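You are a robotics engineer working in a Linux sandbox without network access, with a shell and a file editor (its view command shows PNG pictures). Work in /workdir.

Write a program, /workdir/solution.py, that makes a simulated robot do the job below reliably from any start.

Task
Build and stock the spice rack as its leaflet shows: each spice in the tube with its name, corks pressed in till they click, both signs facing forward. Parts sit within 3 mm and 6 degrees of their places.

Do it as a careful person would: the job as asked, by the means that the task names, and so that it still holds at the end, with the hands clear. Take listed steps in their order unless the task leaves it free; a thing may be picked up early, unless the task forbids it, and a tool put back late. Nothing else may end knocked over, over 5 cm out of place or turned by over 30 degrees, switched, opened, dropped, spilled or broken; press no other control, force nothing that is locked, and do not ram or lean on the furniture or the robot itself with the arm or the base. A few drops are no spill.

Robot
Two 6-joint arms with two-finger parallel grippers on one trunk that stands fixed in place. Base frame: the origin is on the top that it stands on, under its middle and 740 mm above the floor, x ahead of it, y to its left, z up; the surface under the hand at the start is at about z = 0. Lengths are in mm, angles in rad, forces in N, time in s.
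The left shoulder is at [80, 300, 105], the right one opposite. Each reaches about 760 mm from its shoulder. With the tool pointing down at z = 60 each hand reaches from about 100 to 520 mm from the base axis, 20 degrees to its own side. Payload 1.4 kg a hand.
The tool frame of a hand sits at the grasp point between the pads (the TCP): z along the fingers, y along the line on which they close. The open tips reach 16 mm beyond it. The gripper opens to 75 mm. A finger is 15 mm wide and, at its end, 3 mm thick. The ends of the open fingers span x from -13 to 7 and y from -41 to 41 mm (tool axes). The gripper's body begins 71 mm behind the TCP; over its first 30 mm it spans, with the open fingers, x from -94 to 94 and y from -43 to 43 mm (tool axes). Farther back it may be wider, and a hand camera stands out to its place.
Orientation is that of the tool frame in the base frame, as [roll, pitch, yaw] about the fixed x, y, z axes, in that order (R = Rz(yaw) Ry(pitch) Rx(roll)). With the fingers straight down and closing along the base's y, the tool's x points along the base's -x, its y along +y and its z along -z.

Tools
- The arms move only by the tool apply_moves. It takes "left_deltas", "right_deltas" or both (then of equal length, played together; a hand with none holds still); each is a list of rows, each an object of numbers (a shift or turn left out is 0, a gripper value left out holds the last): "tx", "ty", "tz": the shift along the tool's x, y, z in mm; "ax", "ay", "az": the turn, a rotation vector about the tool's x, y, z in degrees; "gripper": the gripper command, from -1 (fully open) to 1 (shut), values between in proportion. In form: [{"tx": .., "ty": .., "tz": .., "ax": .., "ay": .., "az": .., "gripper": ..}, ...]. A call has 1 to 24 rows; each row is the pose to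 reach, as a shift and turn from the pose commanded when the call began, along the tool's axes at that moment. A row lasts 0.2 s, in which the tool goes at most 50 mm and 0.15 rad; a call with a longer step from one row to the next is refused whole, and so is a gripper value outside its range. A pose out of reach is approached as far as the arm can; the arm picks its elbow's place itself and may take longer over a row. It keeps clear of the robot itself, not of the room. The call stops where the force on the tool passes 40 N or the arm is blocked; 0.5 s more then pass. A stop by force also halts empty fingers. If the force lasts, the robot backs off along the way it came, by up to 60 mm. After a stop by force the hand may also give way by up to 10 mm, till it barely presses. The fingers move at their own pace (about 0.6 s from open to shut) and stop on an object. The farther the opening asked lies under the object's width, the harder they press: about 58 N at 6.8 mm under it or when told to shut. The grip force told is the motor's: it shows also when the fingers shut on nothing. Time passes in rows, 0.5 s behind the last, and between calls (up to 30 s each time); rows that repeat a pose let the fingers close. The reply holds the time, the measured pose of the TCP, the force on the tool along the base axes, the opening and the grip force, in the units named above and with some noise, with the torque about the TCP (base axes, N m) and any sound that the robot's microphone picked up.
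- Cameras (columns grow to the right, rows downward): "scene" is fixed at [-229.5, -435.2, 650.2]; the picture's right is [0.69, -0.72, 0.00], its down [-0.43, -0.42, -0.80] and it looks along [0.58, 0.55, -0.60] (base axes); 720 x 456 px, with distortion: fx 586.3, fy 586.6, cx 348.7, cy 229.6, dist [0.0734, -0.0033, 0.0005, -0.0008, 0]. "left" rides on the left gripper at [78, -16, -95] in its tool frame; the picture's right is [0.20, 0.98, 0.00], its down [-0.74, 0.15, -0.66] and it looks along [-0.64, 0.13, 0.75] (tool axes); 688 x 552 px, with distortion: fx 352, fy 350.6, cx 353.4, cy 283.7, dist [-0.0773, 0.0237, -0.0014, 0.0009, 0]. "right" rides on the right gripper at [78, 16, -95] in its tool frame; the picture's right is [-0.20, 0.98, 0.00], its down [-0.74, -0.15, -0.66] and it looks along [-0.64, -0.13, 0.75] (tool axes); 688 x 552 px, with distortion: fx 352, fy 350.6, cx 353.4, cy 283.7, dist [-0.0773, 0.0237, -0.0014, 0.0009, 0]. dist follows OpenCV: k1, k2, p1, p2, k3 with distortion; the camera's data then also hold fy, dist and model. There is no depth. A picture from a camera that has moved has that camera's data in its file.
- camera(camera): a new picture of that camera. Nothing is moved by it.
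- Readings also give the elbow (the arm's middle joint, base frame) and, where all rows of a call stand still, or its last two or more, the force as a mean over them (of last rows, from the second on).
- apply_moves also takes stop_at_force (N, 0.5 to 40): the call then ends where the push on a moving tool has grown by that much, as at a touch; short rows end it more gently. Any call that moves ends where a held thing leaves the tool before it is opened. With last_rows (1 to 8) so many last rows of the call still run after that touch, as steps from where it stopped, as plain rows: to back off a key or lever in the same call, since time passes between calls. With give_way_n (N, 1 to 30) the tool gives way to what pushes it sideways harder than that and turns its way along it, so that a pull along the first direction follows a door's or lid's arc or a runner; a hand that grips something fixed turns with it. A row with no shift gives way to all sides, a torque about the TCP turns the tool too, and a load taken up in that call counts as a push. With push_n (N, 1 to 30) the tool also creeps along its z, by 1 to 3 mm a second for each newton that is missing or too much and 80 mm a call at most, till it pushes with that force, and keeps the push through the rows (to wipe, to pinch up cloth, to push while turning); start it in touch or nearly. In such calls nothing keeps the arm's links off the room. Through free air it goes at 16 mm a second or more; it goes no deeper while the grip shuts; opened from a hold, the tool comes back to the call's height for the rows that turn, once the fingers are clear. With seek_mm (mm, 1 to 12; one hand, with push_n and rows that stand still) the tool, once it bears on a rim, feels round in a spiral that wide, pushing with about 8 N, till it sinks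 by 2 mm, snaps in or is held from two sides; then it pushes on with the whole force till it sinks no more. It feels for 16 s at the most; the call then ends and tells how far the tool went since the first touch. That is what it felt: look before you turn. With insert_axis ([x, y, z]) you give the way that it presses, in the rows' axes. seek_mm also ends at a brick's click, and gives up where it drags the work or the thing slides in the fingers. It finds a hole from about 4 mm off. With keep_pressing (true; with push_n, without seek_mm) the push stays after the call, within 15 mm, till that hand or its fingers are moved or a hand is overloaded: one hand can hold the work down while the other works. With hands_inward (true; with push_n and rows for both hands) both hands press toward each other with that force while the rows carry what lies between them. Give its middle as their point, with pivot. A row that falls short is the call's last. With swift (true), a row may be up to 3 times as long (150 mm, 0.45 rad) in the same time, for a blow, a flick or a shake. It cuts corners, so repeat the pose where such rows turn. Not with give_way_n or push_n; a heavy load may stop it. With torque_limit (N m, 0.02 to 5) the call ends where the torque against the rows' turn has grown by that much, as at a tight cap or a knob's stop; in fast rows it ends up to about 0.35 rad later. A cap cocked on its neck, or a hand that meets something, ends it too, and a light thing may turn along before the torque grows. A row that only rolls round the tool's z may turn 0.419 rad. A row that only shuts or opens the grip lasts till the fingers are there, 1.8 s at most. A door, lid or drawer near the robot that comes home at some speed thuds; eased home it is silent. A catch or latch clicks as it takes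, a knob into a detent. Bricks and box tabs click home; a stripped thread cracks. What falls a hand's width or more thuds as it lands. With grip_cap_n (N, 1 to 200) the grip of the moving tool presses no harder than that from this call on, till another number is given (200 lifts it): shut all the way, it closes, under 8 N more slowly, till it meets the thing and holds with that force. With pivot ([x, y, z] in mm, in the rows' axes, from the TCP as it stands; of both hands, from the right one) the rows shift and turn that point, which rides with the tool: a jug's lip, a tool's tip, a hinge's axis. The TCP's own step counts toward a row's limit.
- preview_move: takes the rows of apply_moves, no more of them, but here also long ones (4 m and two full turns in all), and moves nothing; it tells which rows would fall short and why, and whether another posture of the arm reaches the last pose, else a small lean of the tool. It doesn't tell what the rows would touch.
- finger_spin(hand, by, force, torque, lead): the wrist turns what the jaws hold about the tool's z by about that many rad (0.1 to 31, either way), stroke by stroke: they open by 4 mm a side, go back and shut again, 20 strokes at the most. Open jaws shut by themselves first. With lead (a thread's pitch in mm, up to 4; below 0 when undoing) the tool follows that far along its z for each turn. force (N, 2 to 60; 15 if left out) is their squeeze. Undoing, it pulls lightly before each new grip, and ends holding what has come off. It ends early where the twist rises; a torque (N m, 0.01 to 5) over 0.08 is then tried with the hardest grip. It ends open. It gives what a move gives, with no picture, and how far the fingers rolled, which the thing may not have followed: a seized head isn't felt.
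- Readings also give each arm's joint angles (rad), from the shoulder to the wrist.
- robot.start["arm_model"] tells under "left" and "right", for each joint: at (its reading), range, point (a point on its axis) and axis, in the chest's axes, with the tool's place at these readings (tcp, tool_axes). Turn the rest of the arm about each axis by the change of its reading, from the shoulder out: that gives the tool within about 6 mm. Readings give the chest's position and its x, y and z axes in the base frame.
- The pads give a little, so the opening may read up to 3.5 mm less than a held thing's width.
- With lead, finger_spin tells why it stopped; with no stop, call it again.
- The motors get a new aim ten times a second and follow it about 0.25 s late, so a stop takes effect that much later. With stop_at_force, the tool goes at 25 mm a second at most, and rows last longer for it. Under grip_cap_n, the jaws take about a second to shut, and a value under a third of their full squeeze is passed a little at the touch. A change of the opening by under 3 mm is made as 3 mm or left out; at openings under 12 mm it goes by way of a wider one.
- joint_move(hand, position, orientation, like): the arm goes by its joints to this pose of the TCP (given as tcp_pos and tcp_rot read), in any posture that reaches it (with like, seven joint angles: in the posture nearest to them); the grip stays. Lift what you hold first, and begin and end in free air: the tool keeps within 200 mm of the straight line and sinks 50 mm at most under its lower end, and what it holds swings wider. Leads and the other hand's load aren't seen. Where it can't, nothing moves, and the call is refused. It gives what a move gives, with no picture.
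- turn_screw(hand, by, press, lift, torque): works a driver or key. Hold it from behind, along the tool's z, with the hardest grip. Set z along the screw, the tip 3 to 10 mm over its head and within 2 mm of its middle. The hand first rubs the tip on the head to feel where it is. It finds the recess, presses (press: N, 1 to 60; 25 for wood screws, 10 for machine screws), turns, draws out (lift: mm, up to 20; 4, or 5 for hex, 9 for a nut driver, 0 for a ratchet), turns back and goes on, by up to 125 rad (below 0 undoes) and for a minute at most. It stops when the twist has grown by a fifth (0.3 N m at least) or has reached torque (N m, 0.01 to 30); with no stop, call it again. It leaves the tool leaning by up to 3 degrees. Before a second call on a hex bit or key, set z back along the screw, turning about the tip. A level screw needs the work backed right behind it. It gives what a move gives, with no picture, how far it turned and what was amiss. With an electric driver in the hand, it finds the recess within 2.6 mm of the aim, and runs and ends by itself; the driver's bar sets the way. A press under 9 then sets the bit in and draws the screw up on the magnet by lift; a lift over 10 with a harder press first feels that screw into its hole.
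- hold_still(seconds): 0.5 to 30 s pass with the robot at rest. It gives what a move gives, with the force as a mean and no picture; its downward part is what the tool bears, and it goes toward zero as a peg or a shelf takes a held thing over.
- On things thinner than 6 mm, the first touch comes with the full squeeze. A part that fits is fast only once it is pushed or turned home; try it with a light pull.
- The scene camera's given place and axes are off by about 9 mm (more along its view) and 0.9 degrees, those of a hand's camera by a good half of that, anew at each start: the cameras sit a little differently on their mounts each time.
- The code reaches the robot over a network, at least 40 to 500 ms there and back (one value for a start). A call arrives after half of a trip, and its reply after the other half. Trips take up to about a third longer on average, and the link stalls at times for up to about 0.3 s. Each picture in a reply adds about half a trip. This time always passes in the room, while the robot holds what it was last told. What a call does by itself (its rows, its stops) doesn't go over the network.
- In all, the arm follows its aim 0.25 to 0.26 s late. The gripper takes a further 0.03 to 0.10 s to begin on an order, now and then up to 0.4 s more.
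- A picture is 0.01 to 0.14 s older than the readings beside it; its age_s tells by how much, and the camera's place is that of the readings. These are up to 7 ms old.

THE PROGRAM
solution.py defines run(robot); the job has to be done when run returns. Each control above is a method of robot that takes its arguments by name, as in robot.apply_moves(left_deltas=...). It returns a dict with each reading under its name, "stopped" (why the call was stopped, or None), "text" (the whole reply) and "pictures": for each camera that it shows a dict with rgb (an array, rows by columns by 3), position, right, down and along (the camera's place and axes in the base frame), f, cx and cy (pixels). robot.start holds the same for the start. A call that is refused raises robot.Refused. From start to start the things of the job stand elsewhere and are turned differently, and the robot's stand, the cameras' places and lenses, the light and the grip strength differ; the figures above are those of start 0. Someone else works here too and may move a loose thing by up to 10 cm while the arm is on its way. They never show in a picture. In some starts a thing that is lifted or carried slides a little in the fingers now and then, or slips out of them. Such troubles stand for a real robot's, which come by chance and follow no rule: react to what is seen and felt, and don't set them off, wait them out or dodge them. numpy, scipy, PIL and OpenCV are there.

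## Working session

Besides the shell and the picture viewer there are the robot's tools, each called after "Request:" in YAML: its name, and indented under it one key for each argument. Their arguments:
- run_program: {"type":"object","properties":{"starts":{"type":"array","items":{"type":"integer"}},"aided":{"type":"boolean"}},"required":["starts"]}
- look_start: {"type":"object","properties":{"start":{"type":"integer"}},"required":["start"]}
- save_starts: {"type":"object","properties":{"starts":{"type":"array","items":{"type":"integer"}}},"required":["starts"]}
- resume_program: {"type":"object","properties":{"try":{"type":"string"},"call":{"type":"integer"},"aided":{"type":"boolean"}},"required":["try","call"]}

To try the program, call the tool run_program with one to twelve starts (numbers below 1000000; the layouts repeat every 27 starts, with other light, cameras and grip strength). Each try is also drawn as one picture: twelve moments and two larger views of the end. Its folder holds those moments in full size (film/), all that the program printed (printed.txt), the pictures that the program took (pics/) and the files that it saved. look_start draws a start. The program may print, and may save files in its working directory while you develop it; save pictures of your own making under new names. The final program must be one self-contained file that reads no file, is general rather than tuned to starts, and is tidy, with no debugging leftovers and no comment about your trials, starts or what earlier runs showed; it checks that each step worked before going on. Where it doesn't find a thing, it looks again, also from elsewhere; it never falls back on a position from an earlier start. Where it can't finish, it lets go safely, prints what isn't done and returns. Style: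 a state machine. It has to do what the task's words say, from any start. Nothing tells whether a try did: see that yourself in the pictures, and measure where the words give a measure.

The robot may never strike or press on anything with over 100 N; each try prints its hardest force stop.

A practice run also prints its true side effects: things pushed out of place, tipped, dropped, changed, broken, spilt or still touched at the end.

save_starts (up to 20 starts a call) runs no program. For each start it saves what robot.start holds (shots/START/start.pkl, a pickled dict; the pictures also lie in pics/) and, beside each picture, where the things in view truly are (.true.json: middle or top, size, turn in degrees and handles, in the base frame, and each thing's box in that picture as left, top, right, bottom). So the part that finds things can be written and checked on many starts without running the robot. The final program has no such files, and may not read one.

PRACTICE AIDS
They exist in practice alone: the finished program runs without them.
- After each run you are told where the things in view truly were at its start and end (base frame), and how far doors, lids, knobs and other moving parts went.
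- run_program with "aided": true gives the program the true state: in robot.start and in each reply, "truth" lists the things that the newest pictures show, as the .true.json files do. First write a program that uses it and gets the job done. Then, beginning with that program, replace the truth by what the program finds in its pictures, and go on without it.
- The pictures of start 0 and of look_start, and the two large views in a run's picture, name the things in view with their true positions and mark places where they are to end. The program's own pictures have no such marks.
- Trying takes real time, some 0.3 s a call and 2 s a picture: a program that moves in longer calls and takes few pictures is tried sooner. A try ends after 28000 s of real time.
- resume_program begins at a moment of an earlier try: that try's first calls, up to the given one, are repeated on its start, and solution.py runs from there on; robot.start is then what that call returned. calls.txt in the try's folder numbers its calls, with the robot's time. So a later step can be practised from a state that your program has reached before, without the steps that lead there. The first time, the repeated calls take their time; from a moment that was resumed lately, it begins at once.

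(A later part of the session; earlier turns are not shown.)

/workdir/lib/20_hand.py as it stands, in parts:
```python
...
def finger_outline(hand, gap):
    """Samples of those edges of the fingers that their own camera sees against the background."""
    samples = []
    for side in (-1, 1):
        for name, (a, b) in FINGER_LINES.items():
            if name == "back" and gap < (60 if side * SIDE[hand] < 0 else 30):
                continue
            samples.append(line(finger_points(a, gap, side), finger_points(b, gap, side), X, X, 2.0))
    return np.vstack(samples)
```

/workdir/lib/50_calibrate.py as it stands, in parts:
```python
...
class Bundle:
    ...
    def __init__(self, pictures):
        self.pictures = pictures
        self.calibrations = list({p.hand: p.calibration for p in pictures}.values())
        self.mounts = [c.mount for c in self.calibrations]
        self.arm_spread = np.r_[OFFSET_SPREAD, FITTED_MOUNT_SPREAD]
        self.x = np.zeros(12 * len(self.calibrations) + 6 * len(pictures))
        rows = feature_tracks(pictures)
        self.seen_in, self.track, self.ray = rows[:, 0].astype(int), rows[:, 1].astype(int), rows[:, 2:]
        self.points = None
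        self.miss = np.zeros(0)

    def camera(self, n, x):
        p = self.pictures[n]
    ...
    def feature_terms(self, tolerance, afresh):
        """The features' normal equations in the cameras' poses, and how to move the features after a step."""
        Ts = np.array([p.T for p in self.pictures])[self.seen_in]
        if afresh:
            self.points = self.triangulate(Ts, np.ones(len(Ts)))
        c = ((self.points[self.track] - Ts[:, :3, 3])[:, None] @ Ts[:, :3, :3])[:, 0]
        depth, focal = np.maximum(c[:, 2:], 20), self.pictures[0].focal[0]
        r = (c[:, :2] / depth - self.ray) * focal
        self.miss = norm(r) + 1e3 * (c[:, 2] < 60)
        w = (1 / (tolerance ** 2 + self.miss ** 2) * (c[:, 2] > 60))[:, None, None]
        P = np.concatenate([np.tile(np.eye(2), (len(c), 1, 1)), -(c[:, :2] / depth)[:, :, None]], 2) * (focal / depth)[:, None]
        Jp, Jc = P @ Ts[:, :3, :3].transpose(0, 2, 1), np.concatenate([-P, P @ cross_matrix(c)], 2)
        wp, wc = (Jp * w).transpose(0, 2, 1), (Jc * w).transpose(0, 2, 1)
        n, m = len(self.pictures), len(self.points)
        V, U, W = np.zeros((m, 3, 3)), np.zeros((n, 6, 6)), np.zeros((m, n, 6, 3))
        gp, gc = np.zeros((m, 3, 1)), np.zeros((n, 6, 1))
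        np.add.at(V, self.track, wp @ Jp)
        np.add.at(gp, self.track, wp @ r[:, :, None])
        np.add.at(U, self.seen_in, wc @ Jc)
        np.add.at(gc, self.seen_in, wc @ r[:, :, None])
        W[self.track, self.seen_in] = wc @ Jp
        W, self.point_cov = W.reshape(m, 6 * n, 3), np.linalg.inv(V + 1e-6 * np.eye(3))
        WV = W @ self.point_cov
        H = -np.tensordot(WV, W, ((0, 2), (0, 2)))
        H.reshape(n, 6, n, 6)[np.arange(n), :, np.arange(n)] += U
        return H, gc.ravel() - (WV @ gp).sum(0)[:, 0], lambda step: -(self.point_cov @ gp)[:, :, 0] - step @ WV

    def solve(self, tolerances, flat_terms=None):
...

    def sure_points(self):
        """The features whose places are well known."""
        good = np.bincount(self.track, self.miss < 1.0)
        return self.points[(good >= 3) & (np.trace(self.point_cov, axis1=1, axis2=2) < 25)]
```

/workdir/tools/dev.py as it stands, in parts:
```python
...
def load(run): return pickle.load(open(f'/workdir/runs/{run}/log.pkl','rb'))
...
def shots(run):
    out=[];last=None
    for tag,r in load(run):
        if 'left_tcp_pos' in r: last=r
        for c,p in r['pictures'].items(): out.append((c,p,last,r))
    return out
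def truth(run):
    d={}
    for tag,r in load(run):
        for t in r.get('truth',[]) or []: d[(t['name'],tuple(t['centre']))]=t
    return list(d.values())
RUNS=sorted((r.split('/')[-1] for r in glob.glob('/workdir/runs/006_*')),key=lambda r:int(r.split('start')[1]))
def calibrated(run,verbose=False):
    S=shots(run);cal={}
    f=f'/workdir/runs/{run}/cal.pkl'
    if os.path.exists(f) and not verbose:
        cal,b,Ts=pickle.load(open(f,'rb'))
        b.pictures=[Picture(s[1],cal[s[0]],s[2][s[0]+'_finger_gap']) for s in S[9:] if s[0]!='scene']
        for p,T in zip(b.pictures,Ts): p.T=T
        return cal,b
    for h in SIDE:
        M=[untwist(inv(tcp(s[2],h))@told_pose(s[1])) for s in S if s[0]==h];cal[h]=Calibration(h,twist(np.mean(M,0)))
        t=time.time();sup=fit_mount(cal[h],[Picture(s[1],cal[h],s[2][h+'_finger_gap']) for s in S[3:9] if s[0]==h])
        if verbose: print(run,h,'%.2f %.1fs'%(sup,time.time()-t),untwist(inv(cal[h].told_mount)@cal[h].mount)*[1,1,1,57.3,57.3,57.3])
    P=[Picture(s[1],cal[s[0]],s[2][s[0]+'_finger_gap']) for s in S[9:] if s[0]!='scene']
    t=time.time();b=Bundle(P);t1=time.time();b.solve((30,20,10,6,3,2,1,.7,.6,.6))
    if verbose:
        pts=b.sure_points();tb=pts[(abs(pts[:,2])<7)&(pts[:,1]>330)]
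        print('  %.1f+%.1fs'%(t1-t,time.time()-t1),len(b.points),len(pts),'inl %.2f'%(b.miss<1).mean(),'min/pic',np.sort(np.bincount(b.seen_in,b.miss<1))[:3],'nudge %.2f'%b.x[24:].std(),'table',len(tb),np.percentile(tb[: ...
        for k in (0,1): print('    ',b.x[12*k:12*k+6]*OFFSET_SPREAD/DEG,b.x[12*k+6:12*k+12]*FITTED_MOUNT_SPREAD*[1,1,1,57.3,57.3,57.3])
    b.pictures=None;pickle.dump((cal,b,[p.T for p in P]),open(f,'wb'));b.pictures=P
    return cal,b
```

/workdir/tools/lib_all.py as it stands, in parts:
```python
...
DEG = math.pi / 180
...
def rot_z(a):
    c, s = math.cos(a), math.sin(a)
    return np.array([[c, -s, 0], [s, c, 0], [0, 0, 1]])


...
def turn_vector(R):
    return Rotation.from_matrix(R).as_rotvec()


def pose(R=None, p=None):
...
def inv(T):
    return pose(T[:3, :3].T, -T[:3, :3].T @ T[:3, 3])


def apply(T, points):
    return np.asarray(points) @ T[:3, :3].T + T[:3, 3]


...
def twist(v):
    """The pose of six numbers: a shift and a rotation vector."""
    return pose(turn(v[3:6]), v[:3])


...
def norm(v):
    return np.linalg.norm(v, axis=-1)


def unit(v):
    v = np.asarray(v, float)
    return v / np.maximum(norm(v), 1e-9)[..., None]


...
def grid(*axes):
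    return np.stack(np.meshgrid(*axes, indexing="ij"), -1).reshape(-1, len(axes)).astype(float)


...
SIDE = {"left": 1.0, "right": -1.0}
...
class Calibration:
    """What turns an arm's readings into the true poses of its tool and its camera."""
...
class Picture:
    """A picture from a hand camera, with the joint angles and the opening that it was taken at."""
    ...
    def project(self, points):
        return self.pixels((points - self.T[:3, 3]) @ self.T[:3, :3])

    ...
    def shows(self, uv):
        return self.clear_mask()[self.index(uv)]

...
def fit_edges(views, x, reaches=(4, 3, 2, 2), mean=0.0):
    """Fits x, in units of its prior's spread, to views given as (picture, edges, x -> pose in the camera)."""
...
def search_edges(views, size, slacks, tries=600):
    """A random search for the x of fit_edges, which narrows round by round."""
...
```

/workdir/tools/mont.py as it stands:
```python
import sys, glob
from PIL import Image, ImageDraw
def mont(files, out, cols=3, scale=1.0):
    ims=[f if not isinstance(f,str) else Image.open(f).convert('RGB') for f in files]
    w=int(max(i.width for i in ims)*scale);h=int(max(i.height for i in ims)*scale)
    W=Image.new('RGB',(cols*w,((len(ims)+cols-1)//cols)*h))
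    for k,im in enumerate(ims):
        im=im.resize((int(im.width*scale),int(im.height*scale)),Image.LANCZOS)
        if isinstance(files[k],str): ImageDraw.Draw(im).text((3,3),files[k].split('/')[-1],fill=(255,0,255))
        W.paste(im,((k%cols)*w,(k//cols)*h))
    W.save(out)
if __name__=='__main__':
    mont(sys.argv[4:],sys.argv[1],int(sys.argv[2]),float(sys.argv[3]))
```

View /workdir/view/a.png

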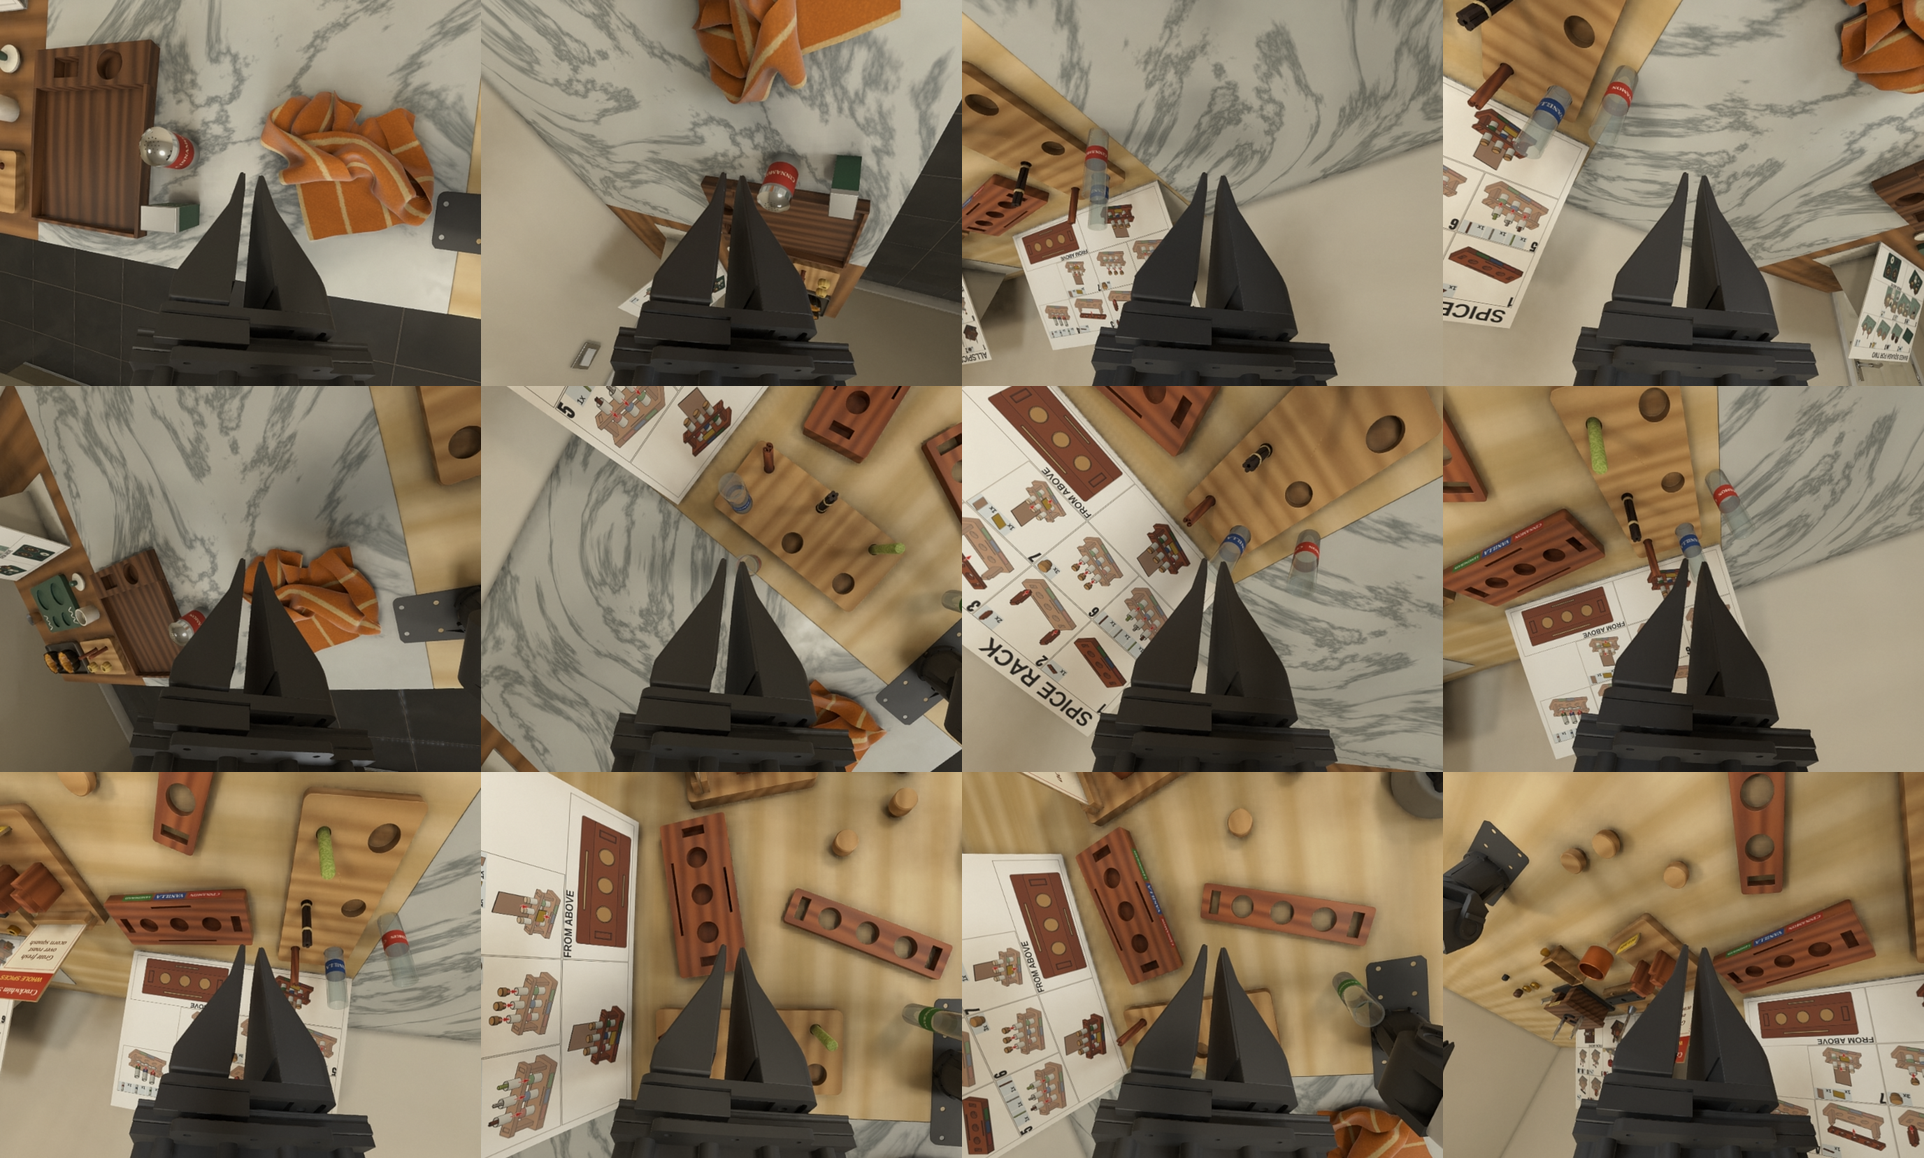

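```bash
cd /workdir && python - <<'E'
import re
p='lib/50_calibrate.py';s=open(p).read()
s=s.replace("""        self.points = None
        self.miss = np.zeros(0)
""","""        self.points = None
        self.miss = np.zeros(0)
        self.on_table = np.zeros(self.track.max() + 1, bool)
""")
s=s.replace("""        W[self.track, self.seen_in] = wc @ Jp
""","""        V[:, 2, 2] += self.on_table * 4.0
        gp[:, 2, 0] += self.on_table * 4.0 * self.points[:, 2]
        W[self.track, self.seen_in] = wc @ Jp
""")
s=s.replace('''    def sure_points(self):
        """The features whose places are well known."""
        good = np.bincount(self.track, self.miss < 1.0)
        return self.points[(good >= 3) & (np.trace(self.point_cov, axis1=1, axis2=2) < 25)]
''','''    def sure(self):
        """Which features have a well-known place."""
        return (np.bincount(self.track, self.miss < 1.0) >= 3) & (np.trace(self.point_cov, axis1=1, axis2=2) < 25)

    def mark_table(self):
        """Marks the features that lie on the table top, so that it sets the level from then on."""
        low = np.flatnonzero(self.sure() & (np.abs(self.points[:, 2]) < 15) & (norm(self.points[:, :2]) < 900))
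        plane = best_plane(self.points[low], Z, 3 * DEG, 1.0)
        if plane is not None:
            self.on_table[low[np.abs(self.points[low] @ plane[:3] - plane[3]) < 1.5]] = True


def best_plane(points, normal, spread, tolerance):
    """The plane with about that normal that most of the points lie on, as its normal and its offset."""
    if len(points) < 20:
        return None
    a, b, c = points[np.random.default_rng(0).integers(len(points), size=(3, 1500))]
    n = unit(np.cross(b - a, c - a))
    n *= np.sign(n @ normal)[:, None]
    near = (np.abs(points @ n.T - (a * n).sum(1)) < tolerance) & (n @ normal > math.cos(spread))
    on = points[near[:, near.sum(0).argmax()]]
    if len(on) < 20:
        return None
    n = np.linalg.svd(on - on.mean(0), full_matrices=False)[2][2]
    return np.r_[n, on.mean(0) @ n] * np.sign(n @ normal)
''')
open(p,'w').write(s)
p='tools/dev.py';s=open(p).read()
s=s.replace("b.solve((30,20,10,6,3,2,1,.7,.6,.6))","b.solve((30,20,10,6,3,2,1,.7));b.mark_table();b.solve((3,1.5,.7,.6,.6))").replace("b.sure_points()","b.points[b.sure()]")
open(p,'w').write(s)
E
cat > /tmp/a.py <<'E'
from dev import *
for r in RUNS:
    cal,b=calibrated(r,True);print('   on table',b.on_table.sum())
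E
time tools/py /tmp/a.py
```

```text
006_start0 left 0.94 0.7s [-0.95 -1.92 -8.64  0.47 -0.3   0.31]
006_start0 right 0.95 0.7s [ 3.75  5.95 -9.6  -0.15  0.44  0.17]
  3.7+1.2s 912 731 inl 0.88 min/pic [ 8. 17. 53.] nudge 0.96 table 251 [-0.16 -0.02  0.09]
     [-1.55  0.6  -1.47 -0.34 -0.29 -0.77] [ 0.11 -0.73 -0.86 -0.25  0.08  0.03]
     [-0.84 -0.18  0.15  2.37  1.72 -2.82] [-0.01 -0.57 -0.06 -0.12  0.01 -0.01]
   on table 248
006_start1 left 0.94 0.7s [-0.04  3.09  0.98  0.37  0.29 -0.44]
006_start1 right 0.95 0.7s [ 1.69 -4.67 -1.3   0.11  0.24 -0.35]
  3.9+1.2s 851 668 inl 0.86 min/pic [ 0. 52. 71.] nudge 0.83 table 150 [-0.09 -0.    0.08]
     [ 2.6  -0.74  1.37  3.78  2.37 -0.2 ] [ 0.08 -0.2  -0.46 -0.53  0.   -0.03]
     [ 0.95  0.12 -0.24  0.87 -1.57  2.97] [ 0.14 -0.13 -0.32 -0.32 -0.04 -0.14]
   on table 139
006_start2 left 0.93 0.7s [-1.49 -1.32  3.4   0.44 -0.02 -0.48]
006_start2 right 0.94 0.7s [-4.49 -2.62 -0.96  0.35  0.25  0.07]
  3.9+1.2s 919 726 inl 0.87 min/pic [11. 31. 59.] nudge 0.82 table 192 [-0.17 -0.02  0.08]
     [ 0.89  0.22 -0.92  1.15  3.29 -2.32] [ 0.11 -0.49 -0.68 -0.42  0.08  0.03]
     [ 0.02  0.02 -0.83  1.85  1.2  -4.54] [-0.06 -0.3  -0.22 -0.38 -0.02 -0.02]
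   on table 179
006_start3 left 0.95 0.7s [-1.85  1.45  1.58  0.62 -0.24  0.07]
006_start3 right 0.94 0.7s [ 0.81 -3.   13.32  0.68  0.42 -0.13]
  3.6+1.2s 1095 862 inl 0.85 min/pic [ 0.  0. 19.] nudge 1.45 table 64 [-2.4  -1.53 -0.06]
     [-4.57  0.42 -0.78 -3.75 -3.85  1.21] [-0.05 -0.54 -0.77 -0.4  -0.01  0.07]
     [-3.53 -1.15  3.88  1.93  0.73  1.16] [ 0.43 -0.66 -0.21 -0.25  0.15 -0.18]
   on table 27
006_start6 left 0.93 0.7s [-4.78  0.12 -3.42  0.71 -0.02  0.01]
006_start6 right 0.95 0.7s [ 4.56  3.51 14.68  0.22  0.02 -0.7 ]
  3.3+1.2s 812 615 inl 0.86 min/pic [ 0. 28. 33.] nudge 0.67 table 27 [-1.35 -0.11  1.45]
     [-0.52 -0.11  0.64 -2.28  2.13 -3.1 ] [-0.11 -0.32 -0.27 -0.35 -0.    0.07]
     [-0.95 -0.66  1.89 -0.58  0.67 -2.16] [ 0.19 -0.09 -0.23 -0.12 -0.05 -0.18]
   on table 32
006_start9 left 0.95 0.7s [ 5.2  -2.04  0.85 -0.   -0.   -0.17]
006_start9 right 0.95 0.7s [ 4.43 -0.86 -5.16  0.16  0.68 -0.46]
  4.6+1.3s 1088 868 inl 0.86 min/pic [ 0. 27. 51.] nudge 1.43 table 121 [-0.16 -0.03  0.06]
     [ 2.73 -0.3   0.05  3.54  2.29  0.17] [-0.05 -0.28 -0.24 -0.46 -0.09 -0.01]
     [ 1.26 -0.4  -0.97 -0.77 -1.93  0.72] [ 0.11 -0.22 -0.55 -0.13  0.15  0.04]
   on table 98
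006_start11 left 0.96 0.8s [-3.29 -1.63 -1.43  0.23 -0.05  0.35]
006_start11 right 0.95 0.8s [-0.58  0.52  4.23  0.82  0.25 -0.26]
  4.3+1.5s 926 730 inl 0.85 min/pic [ 0. 27. 28.] nudge 0.69 table 111 [-0.09 -0.01  0.06]
     [-1.99 -0.2  -0.72 -2.25 -0.47 -2.09] [ 0.07 -0.27 -0.48 -0.26  0.04 -0.01]
     [-1.93 -0.46  0.61  1.74  0.8  -0.36] [ 0.16 -0.23 -0.13 -0.18 -0.05 -0.16]
   on table 90
006_start13 left 0.93 0.8s [ 0.06 -3.16  3.31  0.01 -0.21 -0.3 ]
006_start13 right 0.95 0.8s [-5.95  2.75  0.02  0.47 -0.29 -0.79]
  4.5+1.3s 1008 769 inl 0.85 min/pic [ 9. 44. 49.] nudge 0.86 table 184 [-0.14 -0.02  0.1 ]
     [ 2.24 -0.01 -0.64  2.42  2.64  0.49] [ 0.07 -0.82 -0.92 -0.71  0.05  0.06]
     [ 1.87 -0.48 -1.   -1.25  1.47 -2.43] [-0.13 -0.29 -0.23 -0.23 -0.08 -0.01]
   on table 169
006_start16 left 0.96 0.8s [0.68 3.86 3.71 0.38 0.7  0.4 ]
006_start16 right 0.93 0.8s [-2.11  3.42  1.31  0.4   0.01  0.13]
  3.9+1.4s 904 724 inl 0.87 min/pic [ 2. 12. 35.] nudge 0.72 table 20 [-4.51 -3.71 -2.64]
     [ 1.65  0.08  0.26  0.86  2.85 -1.87] [-0.08  0.24 -0.32 -0.22  0.01  0.06]
     [-0.26  0.14 -0.09 -0.3  -1.98  0.69] [ 0.15  0.04 -0.39 -0.39  0.01 -0.11]
   on table 0
006_start19 left 0.94 0.8s [ 1.77  0.78 -7.59  0.5  -0.17  0.48]
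006_start19 right 0.92 0.8s [-2.28  0.32  6.45  0.63 -0.21 -0.16]
  4.6+1.3s 998 813 inl 0.87 min/pic [11. 52. 67.] nudge 1.30 table 242 [-0.11 -0.01  0.09]
     [ 1.68  0.1  -0.36  1.66  1.43  2.26] [ 0.   -0.38 -0.77 -0.36  0.03  0.07]
     [ 1.08 -0.33 -0.96 -1.17 -0.57  3.18] [ 0.13 -0.15 -0.53 -0.14  0.09 -0.04]
   on table 228
006_start21 left 0.95 0.8s [-3.68  1.36 -1.55  0.27  0.34 -0.39]
006_start21 right 0.96 0.8s [-1.81 -1.77  3.86  0.06  0.06  0.19]
  4.1+1.3s 878 719 inl 0.88 min/pic [13. 28. 57.] nudge 1.04 table 307 [-0.15 -0.02  0.1 ]
     [ 1.02  0.25 -0.18  2.69  1.55  0.06] [-0.1  -0.33 -0.55 -0.34  0.09  0.17]
     [-0.3   0.07  0.06  1.06 -1.67 -1.23] [ 0.29 -0.49 -0.31 -0.2   0.08 -0.18]
   on table 304
006_start23 left 0.95 0.8s [-6.66 -0.95  0.92  0.4  -0.13  0.26]
006_start23 right 0.95 0.8s [ 3.57  0.62 -3.23  0.37 -0.09 -0.28]
  3.3+1.3s 737 570 inl 0.86 min/pic [ 5. 24. 26.] nudge 0.71 table 35 [-0.28 -0.06  0.08]
     [ 0.95 -0.03  0.37  2.14  2.38 -0.14] [ 0.09 -0.13 -0.26 -0.21  0.12  0.04]
     [-0.35 -0.31  0.91  1.61 -0.88  0.26] [ 0.21 -0.12 -0.23 -0.12 -0.11 -0.25]
   on table 32
real	1m22.088s
user	2m11.533s
sys	0m3.683s
```

```bash
cd /workdir && cat > /tmp/a.py <<'E'
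from dev import *
# close crops of the small parts from the dense left-arm probes
import json
L=pickle.load(open('/workdir/view/layouts.pkl','rb'))
def crops(run,start,name,n=4,size=60,which=0):
    S=[s for s in shots(run) if s[0]=='left']
    Ts=pickle.load(open(f'/workdir/runs/{run}/al.pkl','rb'))[0]
    t=[t for t in L[start] if t['name']==name][which];c=np.array(t['centre'],float)
    cal=Calibration('left',twist(np.r_[77.8,-16.1,-95.55,-0.59955,-0.488,1.3037]))
    out=[]
    S=S[-len(Ts):]
    for s,T in zip(S,Ts):
        p=Picture(s[1],cal,s[2]['left_finger_gap']);p.T=T
        uv=p.project(c[None])[0];d=norm(T[:3,3]-c)
        if 60<uv[0]<630 and 50<uv[1]<500 and p.shows(uv[None])[0]:
            el=math.asin((T[2,3]-c[2])/d);out.append((d*(1+el),p,uv,d))
    out.sort(key=lambda o:o[0]);ims=[]
    for _,p,uv,d in out[:n]:
        # upright virtual camera looking at the part
        z=unit(c-p.T[:3,3]);x=unit(np.cross(z,Z));y=np.cross(z,x)
        g=np.linspace(-size,size,400);P=c+g[None,:,None]*x+g[:,None,None]*y
        uv=p.project(P).astype(np.float32);ims.append(Image.fromarray(cv2.remap(p.rgb,uv[...,0],uv[...,1],cv2.INTER_CUBIC)))
    return ims
ims=[]
for run,st in (('005_start13',13),('005_start24',24)):
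    ims+=crops(run,st,'rack upright',2,70)+crops(run,st,'cork stopper',1,30)+crops(run,st,'cork stopper',1,30,1)
ims+=crops('005_start0',0,'red-labelled tube',1,65)+crops('005_start13',13,'long cinnamon bark',1,55)+crops('005_start13',13,'vanilla pod bundle',1,55)+crops('005_start13',13,'lemongrass stalk',1,55)
mont(ims,'/workdir/view/a.png',4)
E
tools/py /tmp/a.py
```

```text
(no output)
```

View /workdir/view/a.png

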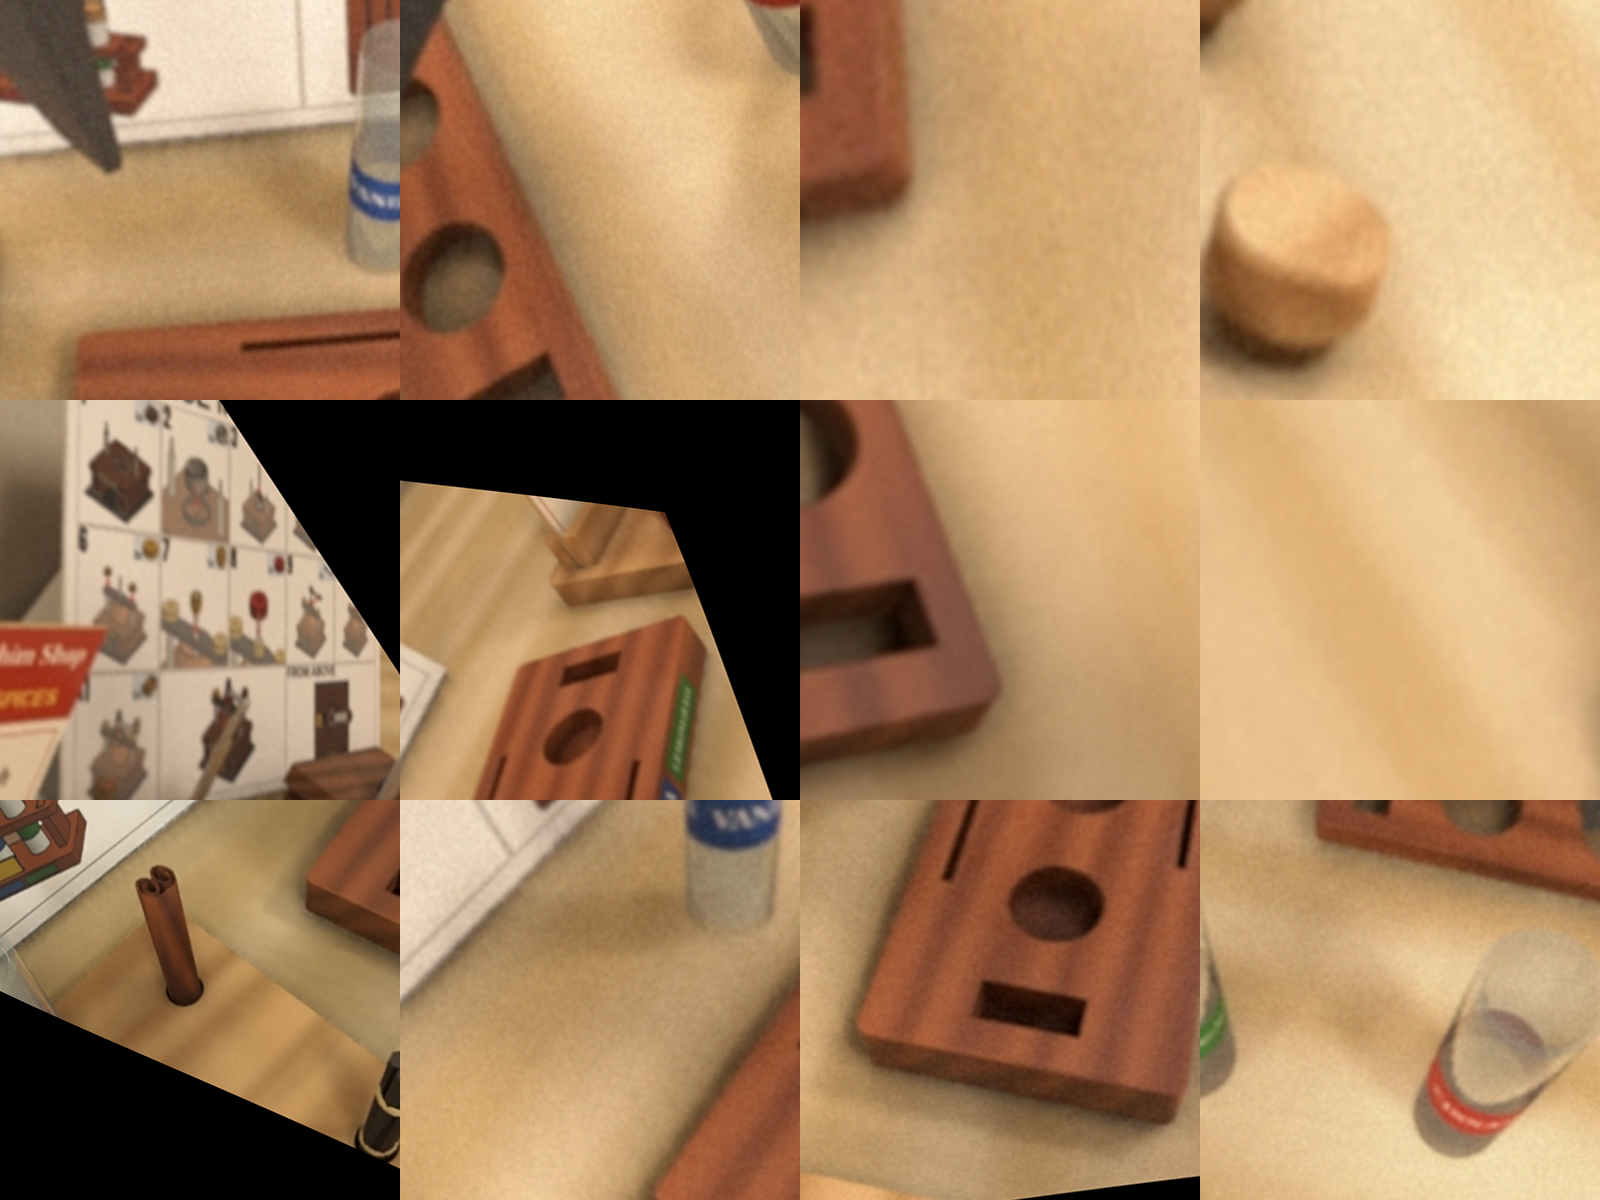

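```bash
cd /workdir && cat >> tools/dev.py <<'E'
LAY=pickle.load(open('/workdir/view/layouts.pkl','rb'))
def things(run):
    d={}
    for t in LAY[int(run.split('start')[1])%27]+truth(run):
        if 'size' in t: d[(t['name'],tuple(t['centre']))]=t
    return list(d.values())
def virtual(p,c,size,n=400):
    z=unit(c-p.T[:3,3]);x=unit(np.cross(z,Z));y=np.cross(z,x)
    g=np.linspace(-size,size,n);P=c+g[None,:,None]*x+g[:,None,None]*y
    uv=p.project(P).astype(np.float32);im=cv2.remap(p.rgb,uv[...,0],uv[...,1],cv2.INTER_CUBIC)
    def to(Q):
        d=Q-p.T[:3,3];d=d/(d@z)[...,None]*norm(c-p.T[:3,3]);return np.stack([d@x,d@y],-1)/size*(n-1)/2+(n-1)/2
    return im,to
E
cat > /tmp/a.py <<'E'
from dev import *
C={}
for run in RUNS:
    cal,b=calibrated(run)
    for t in things(run):
        c=np.array(t['centre'],float)
        for p in b.pictures:
            uv=p.project(c[None])[0];d=norm(p.T[:3,3]-c)
            if 60<uv[0]<630 and 50<uv[1]<500 and p.shows(uv[None]+grid([-30,0,30],[-30,0,30])).all():
                el=math.asin((p.T[2,3]-c[2])/d);C.setdefault(t['name'],[]).append((d*(0.5+el),virtual(p,c,max(t['size'])*0.6+15)[0]))
ims=[]
for n,k in (('rack upright',6),('cork stopper',4),('price sign',2)):
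    ims+=[Image.fromarray(i[1]) for i in sorted(C[n],key=lambda o:o[0])[:2*k:2]]
mont(ims,'/workdir/view/a.png',4)
E
tools/py /tmp/a.py
```

```text
(no output)
```

View /workdir/view/a.png

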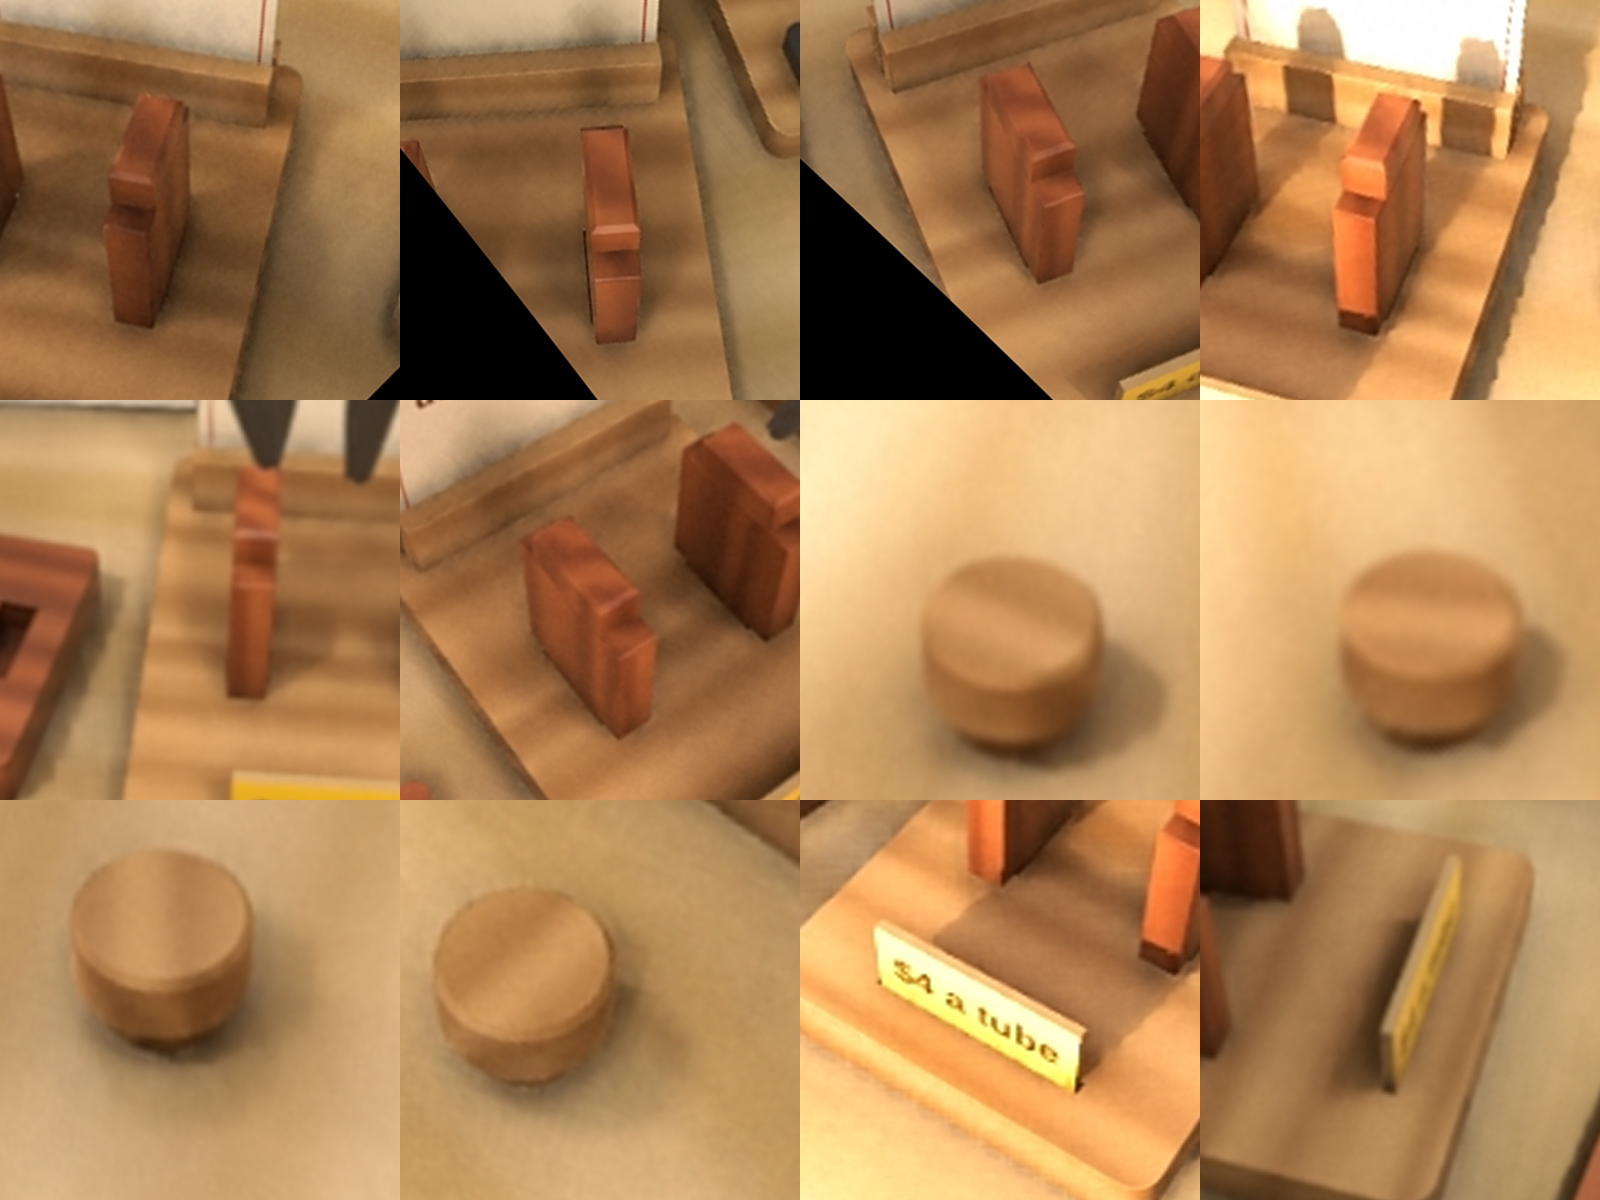

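```bash
cd /workdir && cat > lib/30_shapes.py <<'E'

# ---------------------------------------------------------------------------------------------
# Shapes. An edge sample is a row of a point and a direction.
# ---------------------------------------------------------------------------------------------


def line(a, b, step=4.0):
    a, b = np.array(a, float), np.array(b, float)
    n = max(1, round(norm(b - a) / step))
    return np.c_[a + ((np.arange(n) + 0.5) / n)[:, None] * (b - a), np.tile(unit(b - a), (n, 1))]


def circle(x, y, z, radius, step=3.0):
    a = np.linspace(0, 2 * math.pi, round(2 * math.pi * radius / step), endpoint=False)
    return np.c_[x + radius * np.cos(a), y + radius * np.sin(a), 0 * a + z, -np.sin(a), np.cos(a), 0 * a]


def rectangle(x, y, z, length, width, corner=0.0, step=4.0):
    p = np.array([[1, 1, 0], [-1, 1, 0], [-1, -1, 0], [1, -1, 0]]) * [length / 2, width / 2, 0] + [x, y, z]
    sides = zip(p, np.roll(p, -1, 0))
    return np.vstack([line(a + corner * unit(b - a), b - corner * unit(b - a), step) for a, b in sides])


def posts(length, width, z0, z1, step=4.0):
    return np.vstack([line((x, y, z0), (x, y, z1), step) for x, y in grid([-1, 1], [-1, 1]) * [length / 2, width / 2]])


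@dataclass
class Solid:
    """A box, or an upright cylinder, in the frame of its part."""
    centre: np.ndarray
    half: np.ndarray
    round: bool

    def blocks(self, eye, points, margin):
        """Which of the points it hides from the eye."""
        o, d, half = eye - self.centre, points - eye + 1e-9, self.half + margin
        a, b = (-half - o) / d, (half - o) / d
        enter, leave = np.minimum(a, b).max(-1), np.maximum(a, b).min(-1)
        if self.round:
            dd, od = (d[..., :2] ** 2).sum(-1), d[..., :2] @ o[:2]
            root = np.sqrt(np.maximum(od * od - dd * (o[:2] @ o[:2] - half[0] ** 2), 0))
            enter, leave = np.maximum(enter, (-od - root) / dd), np.minimum(leave, (-od + root) / dd)
        return (enter < leave) & (enter < 1) & (leave > 0)

    def distance(self, points):
        d = np.abs(points - self.centre) - self.half
        if self.round:
            d = np.stack([norm((points - self.centre)[..., :2]) - self.half[0], d[..., 2]], -1)
        return norm(np.maximum(d, 0)) + np.minimum(d.max(-1), 0)

    def surface(self, step=6.0):
        """Points all over its surface."""
        axes = [np.linspace(-1, 1, math.ceil(2 * h / step) + 1) for h in self.half]
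        p = grid(*axes)
        p = p[np.abs(p).max(1) == 1]
        if self.round:
            p[:, :2] = unit(p[:, :2]) * np.abs(p[:, :2]).max(1, keepdims=True)
        return self.centre + p * self.half


def box(length, width, z0, z1, x=0.0, y=0.0):
    return Solid(np.array([x, y, (z0 + z1) / 2]), np.array([length, width, z1 - z0]) / 2, False)


def cylinder(diameter, z0, z1):
    return Solid(np.array([0, 0, (z0 + z1) / 2]), np.array([diameter, diameter, z1 - z0]) / 2, True)


class Shape:
    """The form of a part, whose origin is in the middle of its underside."""

    def __init__(self, solids, edges, opaque=None):
        self.solids = solids
        self.opaque = solids if opaque is None else opaque
        self.edges = np.vstack(edges)
        self.cloud = np.vstack([s.surface() for s in solids])
        self.height = self.cloud[:, 2].max()
        self.middle = np.array([0, 0, self.height / 2])
        self.radius = norm(self.cloud - self.middle).max()
        self.round = solids[0].round

    def blocks(self, eye, points, margin):
        return np.any([s.blocks(eye, points, margin) for s in self.opaque], 0)

    def distance(self, points):
        return np.min([s.distance(points) for s in self.solids], 0)

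    def outline(self, eye):
        """The edge samples that can be seen from the eye."""
        rows = [self.edges]
        for s in self.solids if self.round else ():
            turn_away = math.acos(min(1.0, s.half[0] / max(norm(eye[:2]), 1e-6)))
            for a in math.atan2(eye[1], eye[0]) + np.array([-turn_away, turn_away]):
                p = s.centre + s.half[0] * np.array([math.cos(a), math.sin(a), 0])
                rows.append(line(p - s.half[2] * Z, p + s.half[2] * Z, 3.0))
        rows = np.vstack(rows)
        return rows[~self.blocks(eye, rows[:, :3], -0.25)]


MORTISE_X = 90.0
SOCKET_X = (-52.0, 0.0, 52.0)
SLOT_Y = 35.0

BASE = Shape([box(216, 92, 0, 22)],
             [rectangle(0, 0, 22, 216, 92, 6, 6), rectangle(0, 0, 0, 216, 92, 6, 10)]
             + [rectangle(x, 0, 22, 13, 31, 1, 3) for x in (-MORTISE_X, MORTISE_X)]
             + [circle(x, 0, 22, 14.5) for x in SOCKET_X]
             + [line((-half, y + side, 22), (half, y + side, 22), 6)
                for half, y in ((49, SLOT_Y), (29, -SLOT_Y)) for side in (-1.8, 1.8)])
RAIL = Shape([box(216, 48, 0, 12)],
             [rectangle(0, 0, 12, 216, 48, 6, 6), rectangle(0, 0, 0, 216, 48, 6, 10)]
             + [rectangle(x, 0, 12, 13, 31, 1, 3) for x in (-MORTISE_X, MORTISE_X)]
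             + [circle(x, 0, 12, 15) for x in SOCKET_X])
E
sed -i 's/finger_points(b, gap, side), X, X, 2.0)/finger_points(b, gap, side), 2.0)/' lib/20_hand.py
cat >> tools/dev.py <<'E'
def true_pose(t):
    return pose(rot_z(t['yaw']*DEG),[t['centre'][0],t['centre'][1],t['foot_top_z'][0]])
def view_of(p,shape,T,spread):
    e=shape.outline(apply(inv(T),p.T[:3,3]));e=e[p.shows(p.project(apply(T,e[:,:3])))]
    C=inv(p.T)@T
    return p,e,lambda x:C@twist(x*spread)
def draw(im,uv,col=(0,255,0),k=1):
    for u,v in uv: cv2.circle(im,(int(round(((u+.5)*k-.5)*16)),int(round(((v+.5)*k-.5)*16))),12,col,-1,cv2.LINE_AA,4)
E
cat > /tmp/a.py <<'E'
from dev import *
for run in RUNS:
    cal,b=calibrated(run);print(run)
    for name,shape in (('rack base',BASE),('top rail',RAIL)):
        t=[t for t in things(run) if t['name']==name][0];T=true_pose(t)
        sp=np.array([8,8,3,.5*DEG,.5*DEG,2*DEG])
        for h in SIDE:
            V=[view_of(p,shape,T,sp) for p in b.pictures if p.hand==h];V=[v for v in V if len(v[1])>100]
            if not V: continue
            x=search_edges(V,6,(14,8,8,4,4),300);T2=T@twist(x*sp)
            V=[view_of(v[0],shape,T2,sp) for v in V]
            f=fit_edges(V,np.zeros(6));T2=T2@twist(f.x*sp)
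            print('  ',name[:8],h,len(V),'%.2f'%f.support,t['centre'][:2],T2[:3,3]-T[:3,3],np.degrees(turn_vector(T2[:3,:3]@T[:3,:3].T)))
E
time tools/py /tmp/a.py
```

```text
006_start0
   rack bas left 9 0.79 [405.0, 62.0] [-1.14 -9.97 -2.24] [-0.19  0.87 -1.64]
   rack bas right 7 0.81 [405.0, 62.0] [ -1.14 -10.62  -2.2 ] [ 0.36  0.84 -1.4 ]
   top rail left 4 0.83 [188.0, 114.0] [-0.97 -3.67  1.12] [ 0.25  0.38 -1.88]
   top rail right 7 0.81 [188.0, 114.0] [-0.55 -4.76  0.69] [ 0.17  0.92 -1.81]
006_start1
   rack bas left 10 0.72 [396.0, 180.0] [-17.65   8.76  -1.91] [0.31 1.13 1.74]
   rack bas right 7 0.75 [396.0, 180.0] [-18.27   9.44  -0.93] [-0.09  1.03  1.26]
   top rail left 5 0.66 [166.0, 106.0] [-14.32   2.18  -0.69] [0.17 0.28 1.81]
   top rail right 7 0.79 [166.0, 106.0] [-14.38   3.65   1.57] [-0.48  0.33  1.01]
006_start2
   rack bas left 10 0.78 [398.0, 189.0] [-3.95 -4.82 -0.96] [ 0.05  0.88 -0.22]
   rack bas right 4 0.75 [398.0, 189.0] [-4.19 -3.82 -1.3 ] [ 0.18  0.68 -0.14]
   top rail left 7 0.82 [238.0, 64.0] [-4.25 -4.05  1.53] [-0.15  0.46 -0.16]
   top rail right 7 0.78 [238.0, 64.0] [-4.49 -4.48  1.5 ] [-0.2   0.27 -0.06]
006_start3
   rack bas left 6 0.76 [383.0, 358.0] [ 21.05 -15.73  -5.06] [ 0.76  0.57 -3.6 ]
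   rack bas right 4 0.52 [383.0, 358.0] [ 20.59 -16.48  -5.25] [ 0.03  0.17 -4.04]
   top rail left 4 0.65 [227.0, 361.0] [20.93 -5.88 -3.72] [ 0.22  0.42 -4.29]
   top rail right 4 0.46 [227.0, 361.0] [20.42 -5.68 -5.45] [ 0.39 -0.43 -4.11]
006_start6
   rack bas left 7 0.65 [376.0, 388.0] [  7.58 -11.13  -7.31] [-0.16  1.71 -0.79]
   rack bas right 4 0.77 [376.0, 388.0] [ 10.05  -7.54 -10.28] [-0.12  0.21 -0.72]
   top rail left 3 0.73 [203.0, 378.0] [ 8.41 -8.98 -2.07] [ 0.32  0.17 -1.15]
   top rail right 3 0.72 [203.0, 378.0] [ 8.02 -8.12 -7.39] [-0.47  0.32 -1.71]
006_start9
   rack bas left 7 0.78 [369.0, 267.0] [-14.22   9.01   0.55] [-0.15  0.65  1.76]
   rack bas right 5 0.77 [369.0, 267.0] [-14.04   9.79   0.2 ] [-0.25  0.48  1.83]
   top rail left 5 0.76 [172.0, 273.0] [-13.47   2.88   1.48] [-0.18  0.17  1.16]
   top rail right 6 0.69 [172.0, 273.0] [-13.92   3.27   2.43] [-0.52 -0.1   1.46]
006_start11
   rack bas left 6 0.83 [415.0, 267.0] [ 10.53 -12.52  -1.26] [ 0.21  0.49 -1.98]
   rack bas right 4 0.73 [415.0, 267.0] [12.93 -9.12 -3.88] [ 0.47 -0.33 -1.93]
   top rail left 6 0.85 [287.0, 293.0] [10.5  -8.44 -0.28] [ 0.28  0.32 -1.66]
   top rail right 5 0.78 [287.0, 293.0] [11.37 -5.21 -3.47] [ 0.44  0.37 -1.59]
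006_start13
   rack bas left 8 0.74 [353.0, 95.0] [-3.06  4.55  0.87] [-0.2   0.67  1.72]
   rack bas right 7 0.77 [353.0, 95.0] [-2.77  4.51  0.23] [-0.17  0.15  1.58]
   top rail left 8 0.80 [254.0, 84.0] [-2.71  1.45  2.03] [-0.33  0.09  1.64]
   top rail right 6 0.81 [254.0, 84.0] [-2.3   1.33  0.57] [-0.27  0.3   1.71]
006_start16
   rack bas left 6 0.78 [358.0, 416.0] [-8.08 -0.8  -3.61] [-0.33  1.29  0.04]
   rack bas right 4 0.60 [358.0, 416.0] [-5.62  8.77 -6.44] [ 0.11  0.54 -0.13]
   top rail left 2 0.79 [130.0, 438.0] [-8.04 -3.23 -0.33] [0.18 0.47 1.1 ]
   top rail right 3 0.49 [130.0, 438.0] [-8.14  2.   -1.61] [-0.08  0.03 -1.24]
006_start19
   rack bas left 9 0.80 [387.0, 83.0] [-2.16  7.   -0.89] [0.14 0.95 1.69]
   rack bas right 7 0.70 [387.0, 83.0] [-2.07  7.65 -1.46] [-0.25  0.85  1.4 ]
   top rail left 8 0.82 [256.0, 76.0] [-1.28  4.41  0.77] [0.19 0.32 1.44]
   top rail right 7 0.73 [256.0, 76.0] [-1.47  4.98  0.33] [-0.46  0.76  1.26]
006_start21
   rack bas left 8 0.76 [370.0, 64.0] [-9.25  1.93 -1.91] [0.25 1.2  0.39]
   rack bas right 7 0.79 [370.0, 64.0] [-9.12  2.41 -2.11] [0.17 1.17 0.38]
   top rail left 6 0.81 [223.0, 21.0] [-9.22  0.72 -0.19] [0.12 0.16 0.58]
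   top rail right 8 0.81 [223.0, 21.0] [-8.83  1.21 -0.37] [-0.12  0.1   0.62]
006_start23
   rack bas left 6 0.79 [398.0, 364.0] [-12.25  -0.12  -3.04] [-0.04  0.97  0.08]
   rack bas right 4 0.75 [398.0, 364.0] [-10.88   2.99  -4.73] [0.16 0.1  0.27]
   top rail left 2 0.82 [156.0, 431.0] [-11.38  -0.96   1.06] [0.16 0.32 0.5 ]
   top rail right 3 0.61 [156.0, 431.0] [-11.41   1.21  -2.67] [-0.26  0.23 -0.62]
real	0m48.134s
user	0m52.074s
sys	0m1.977s
```

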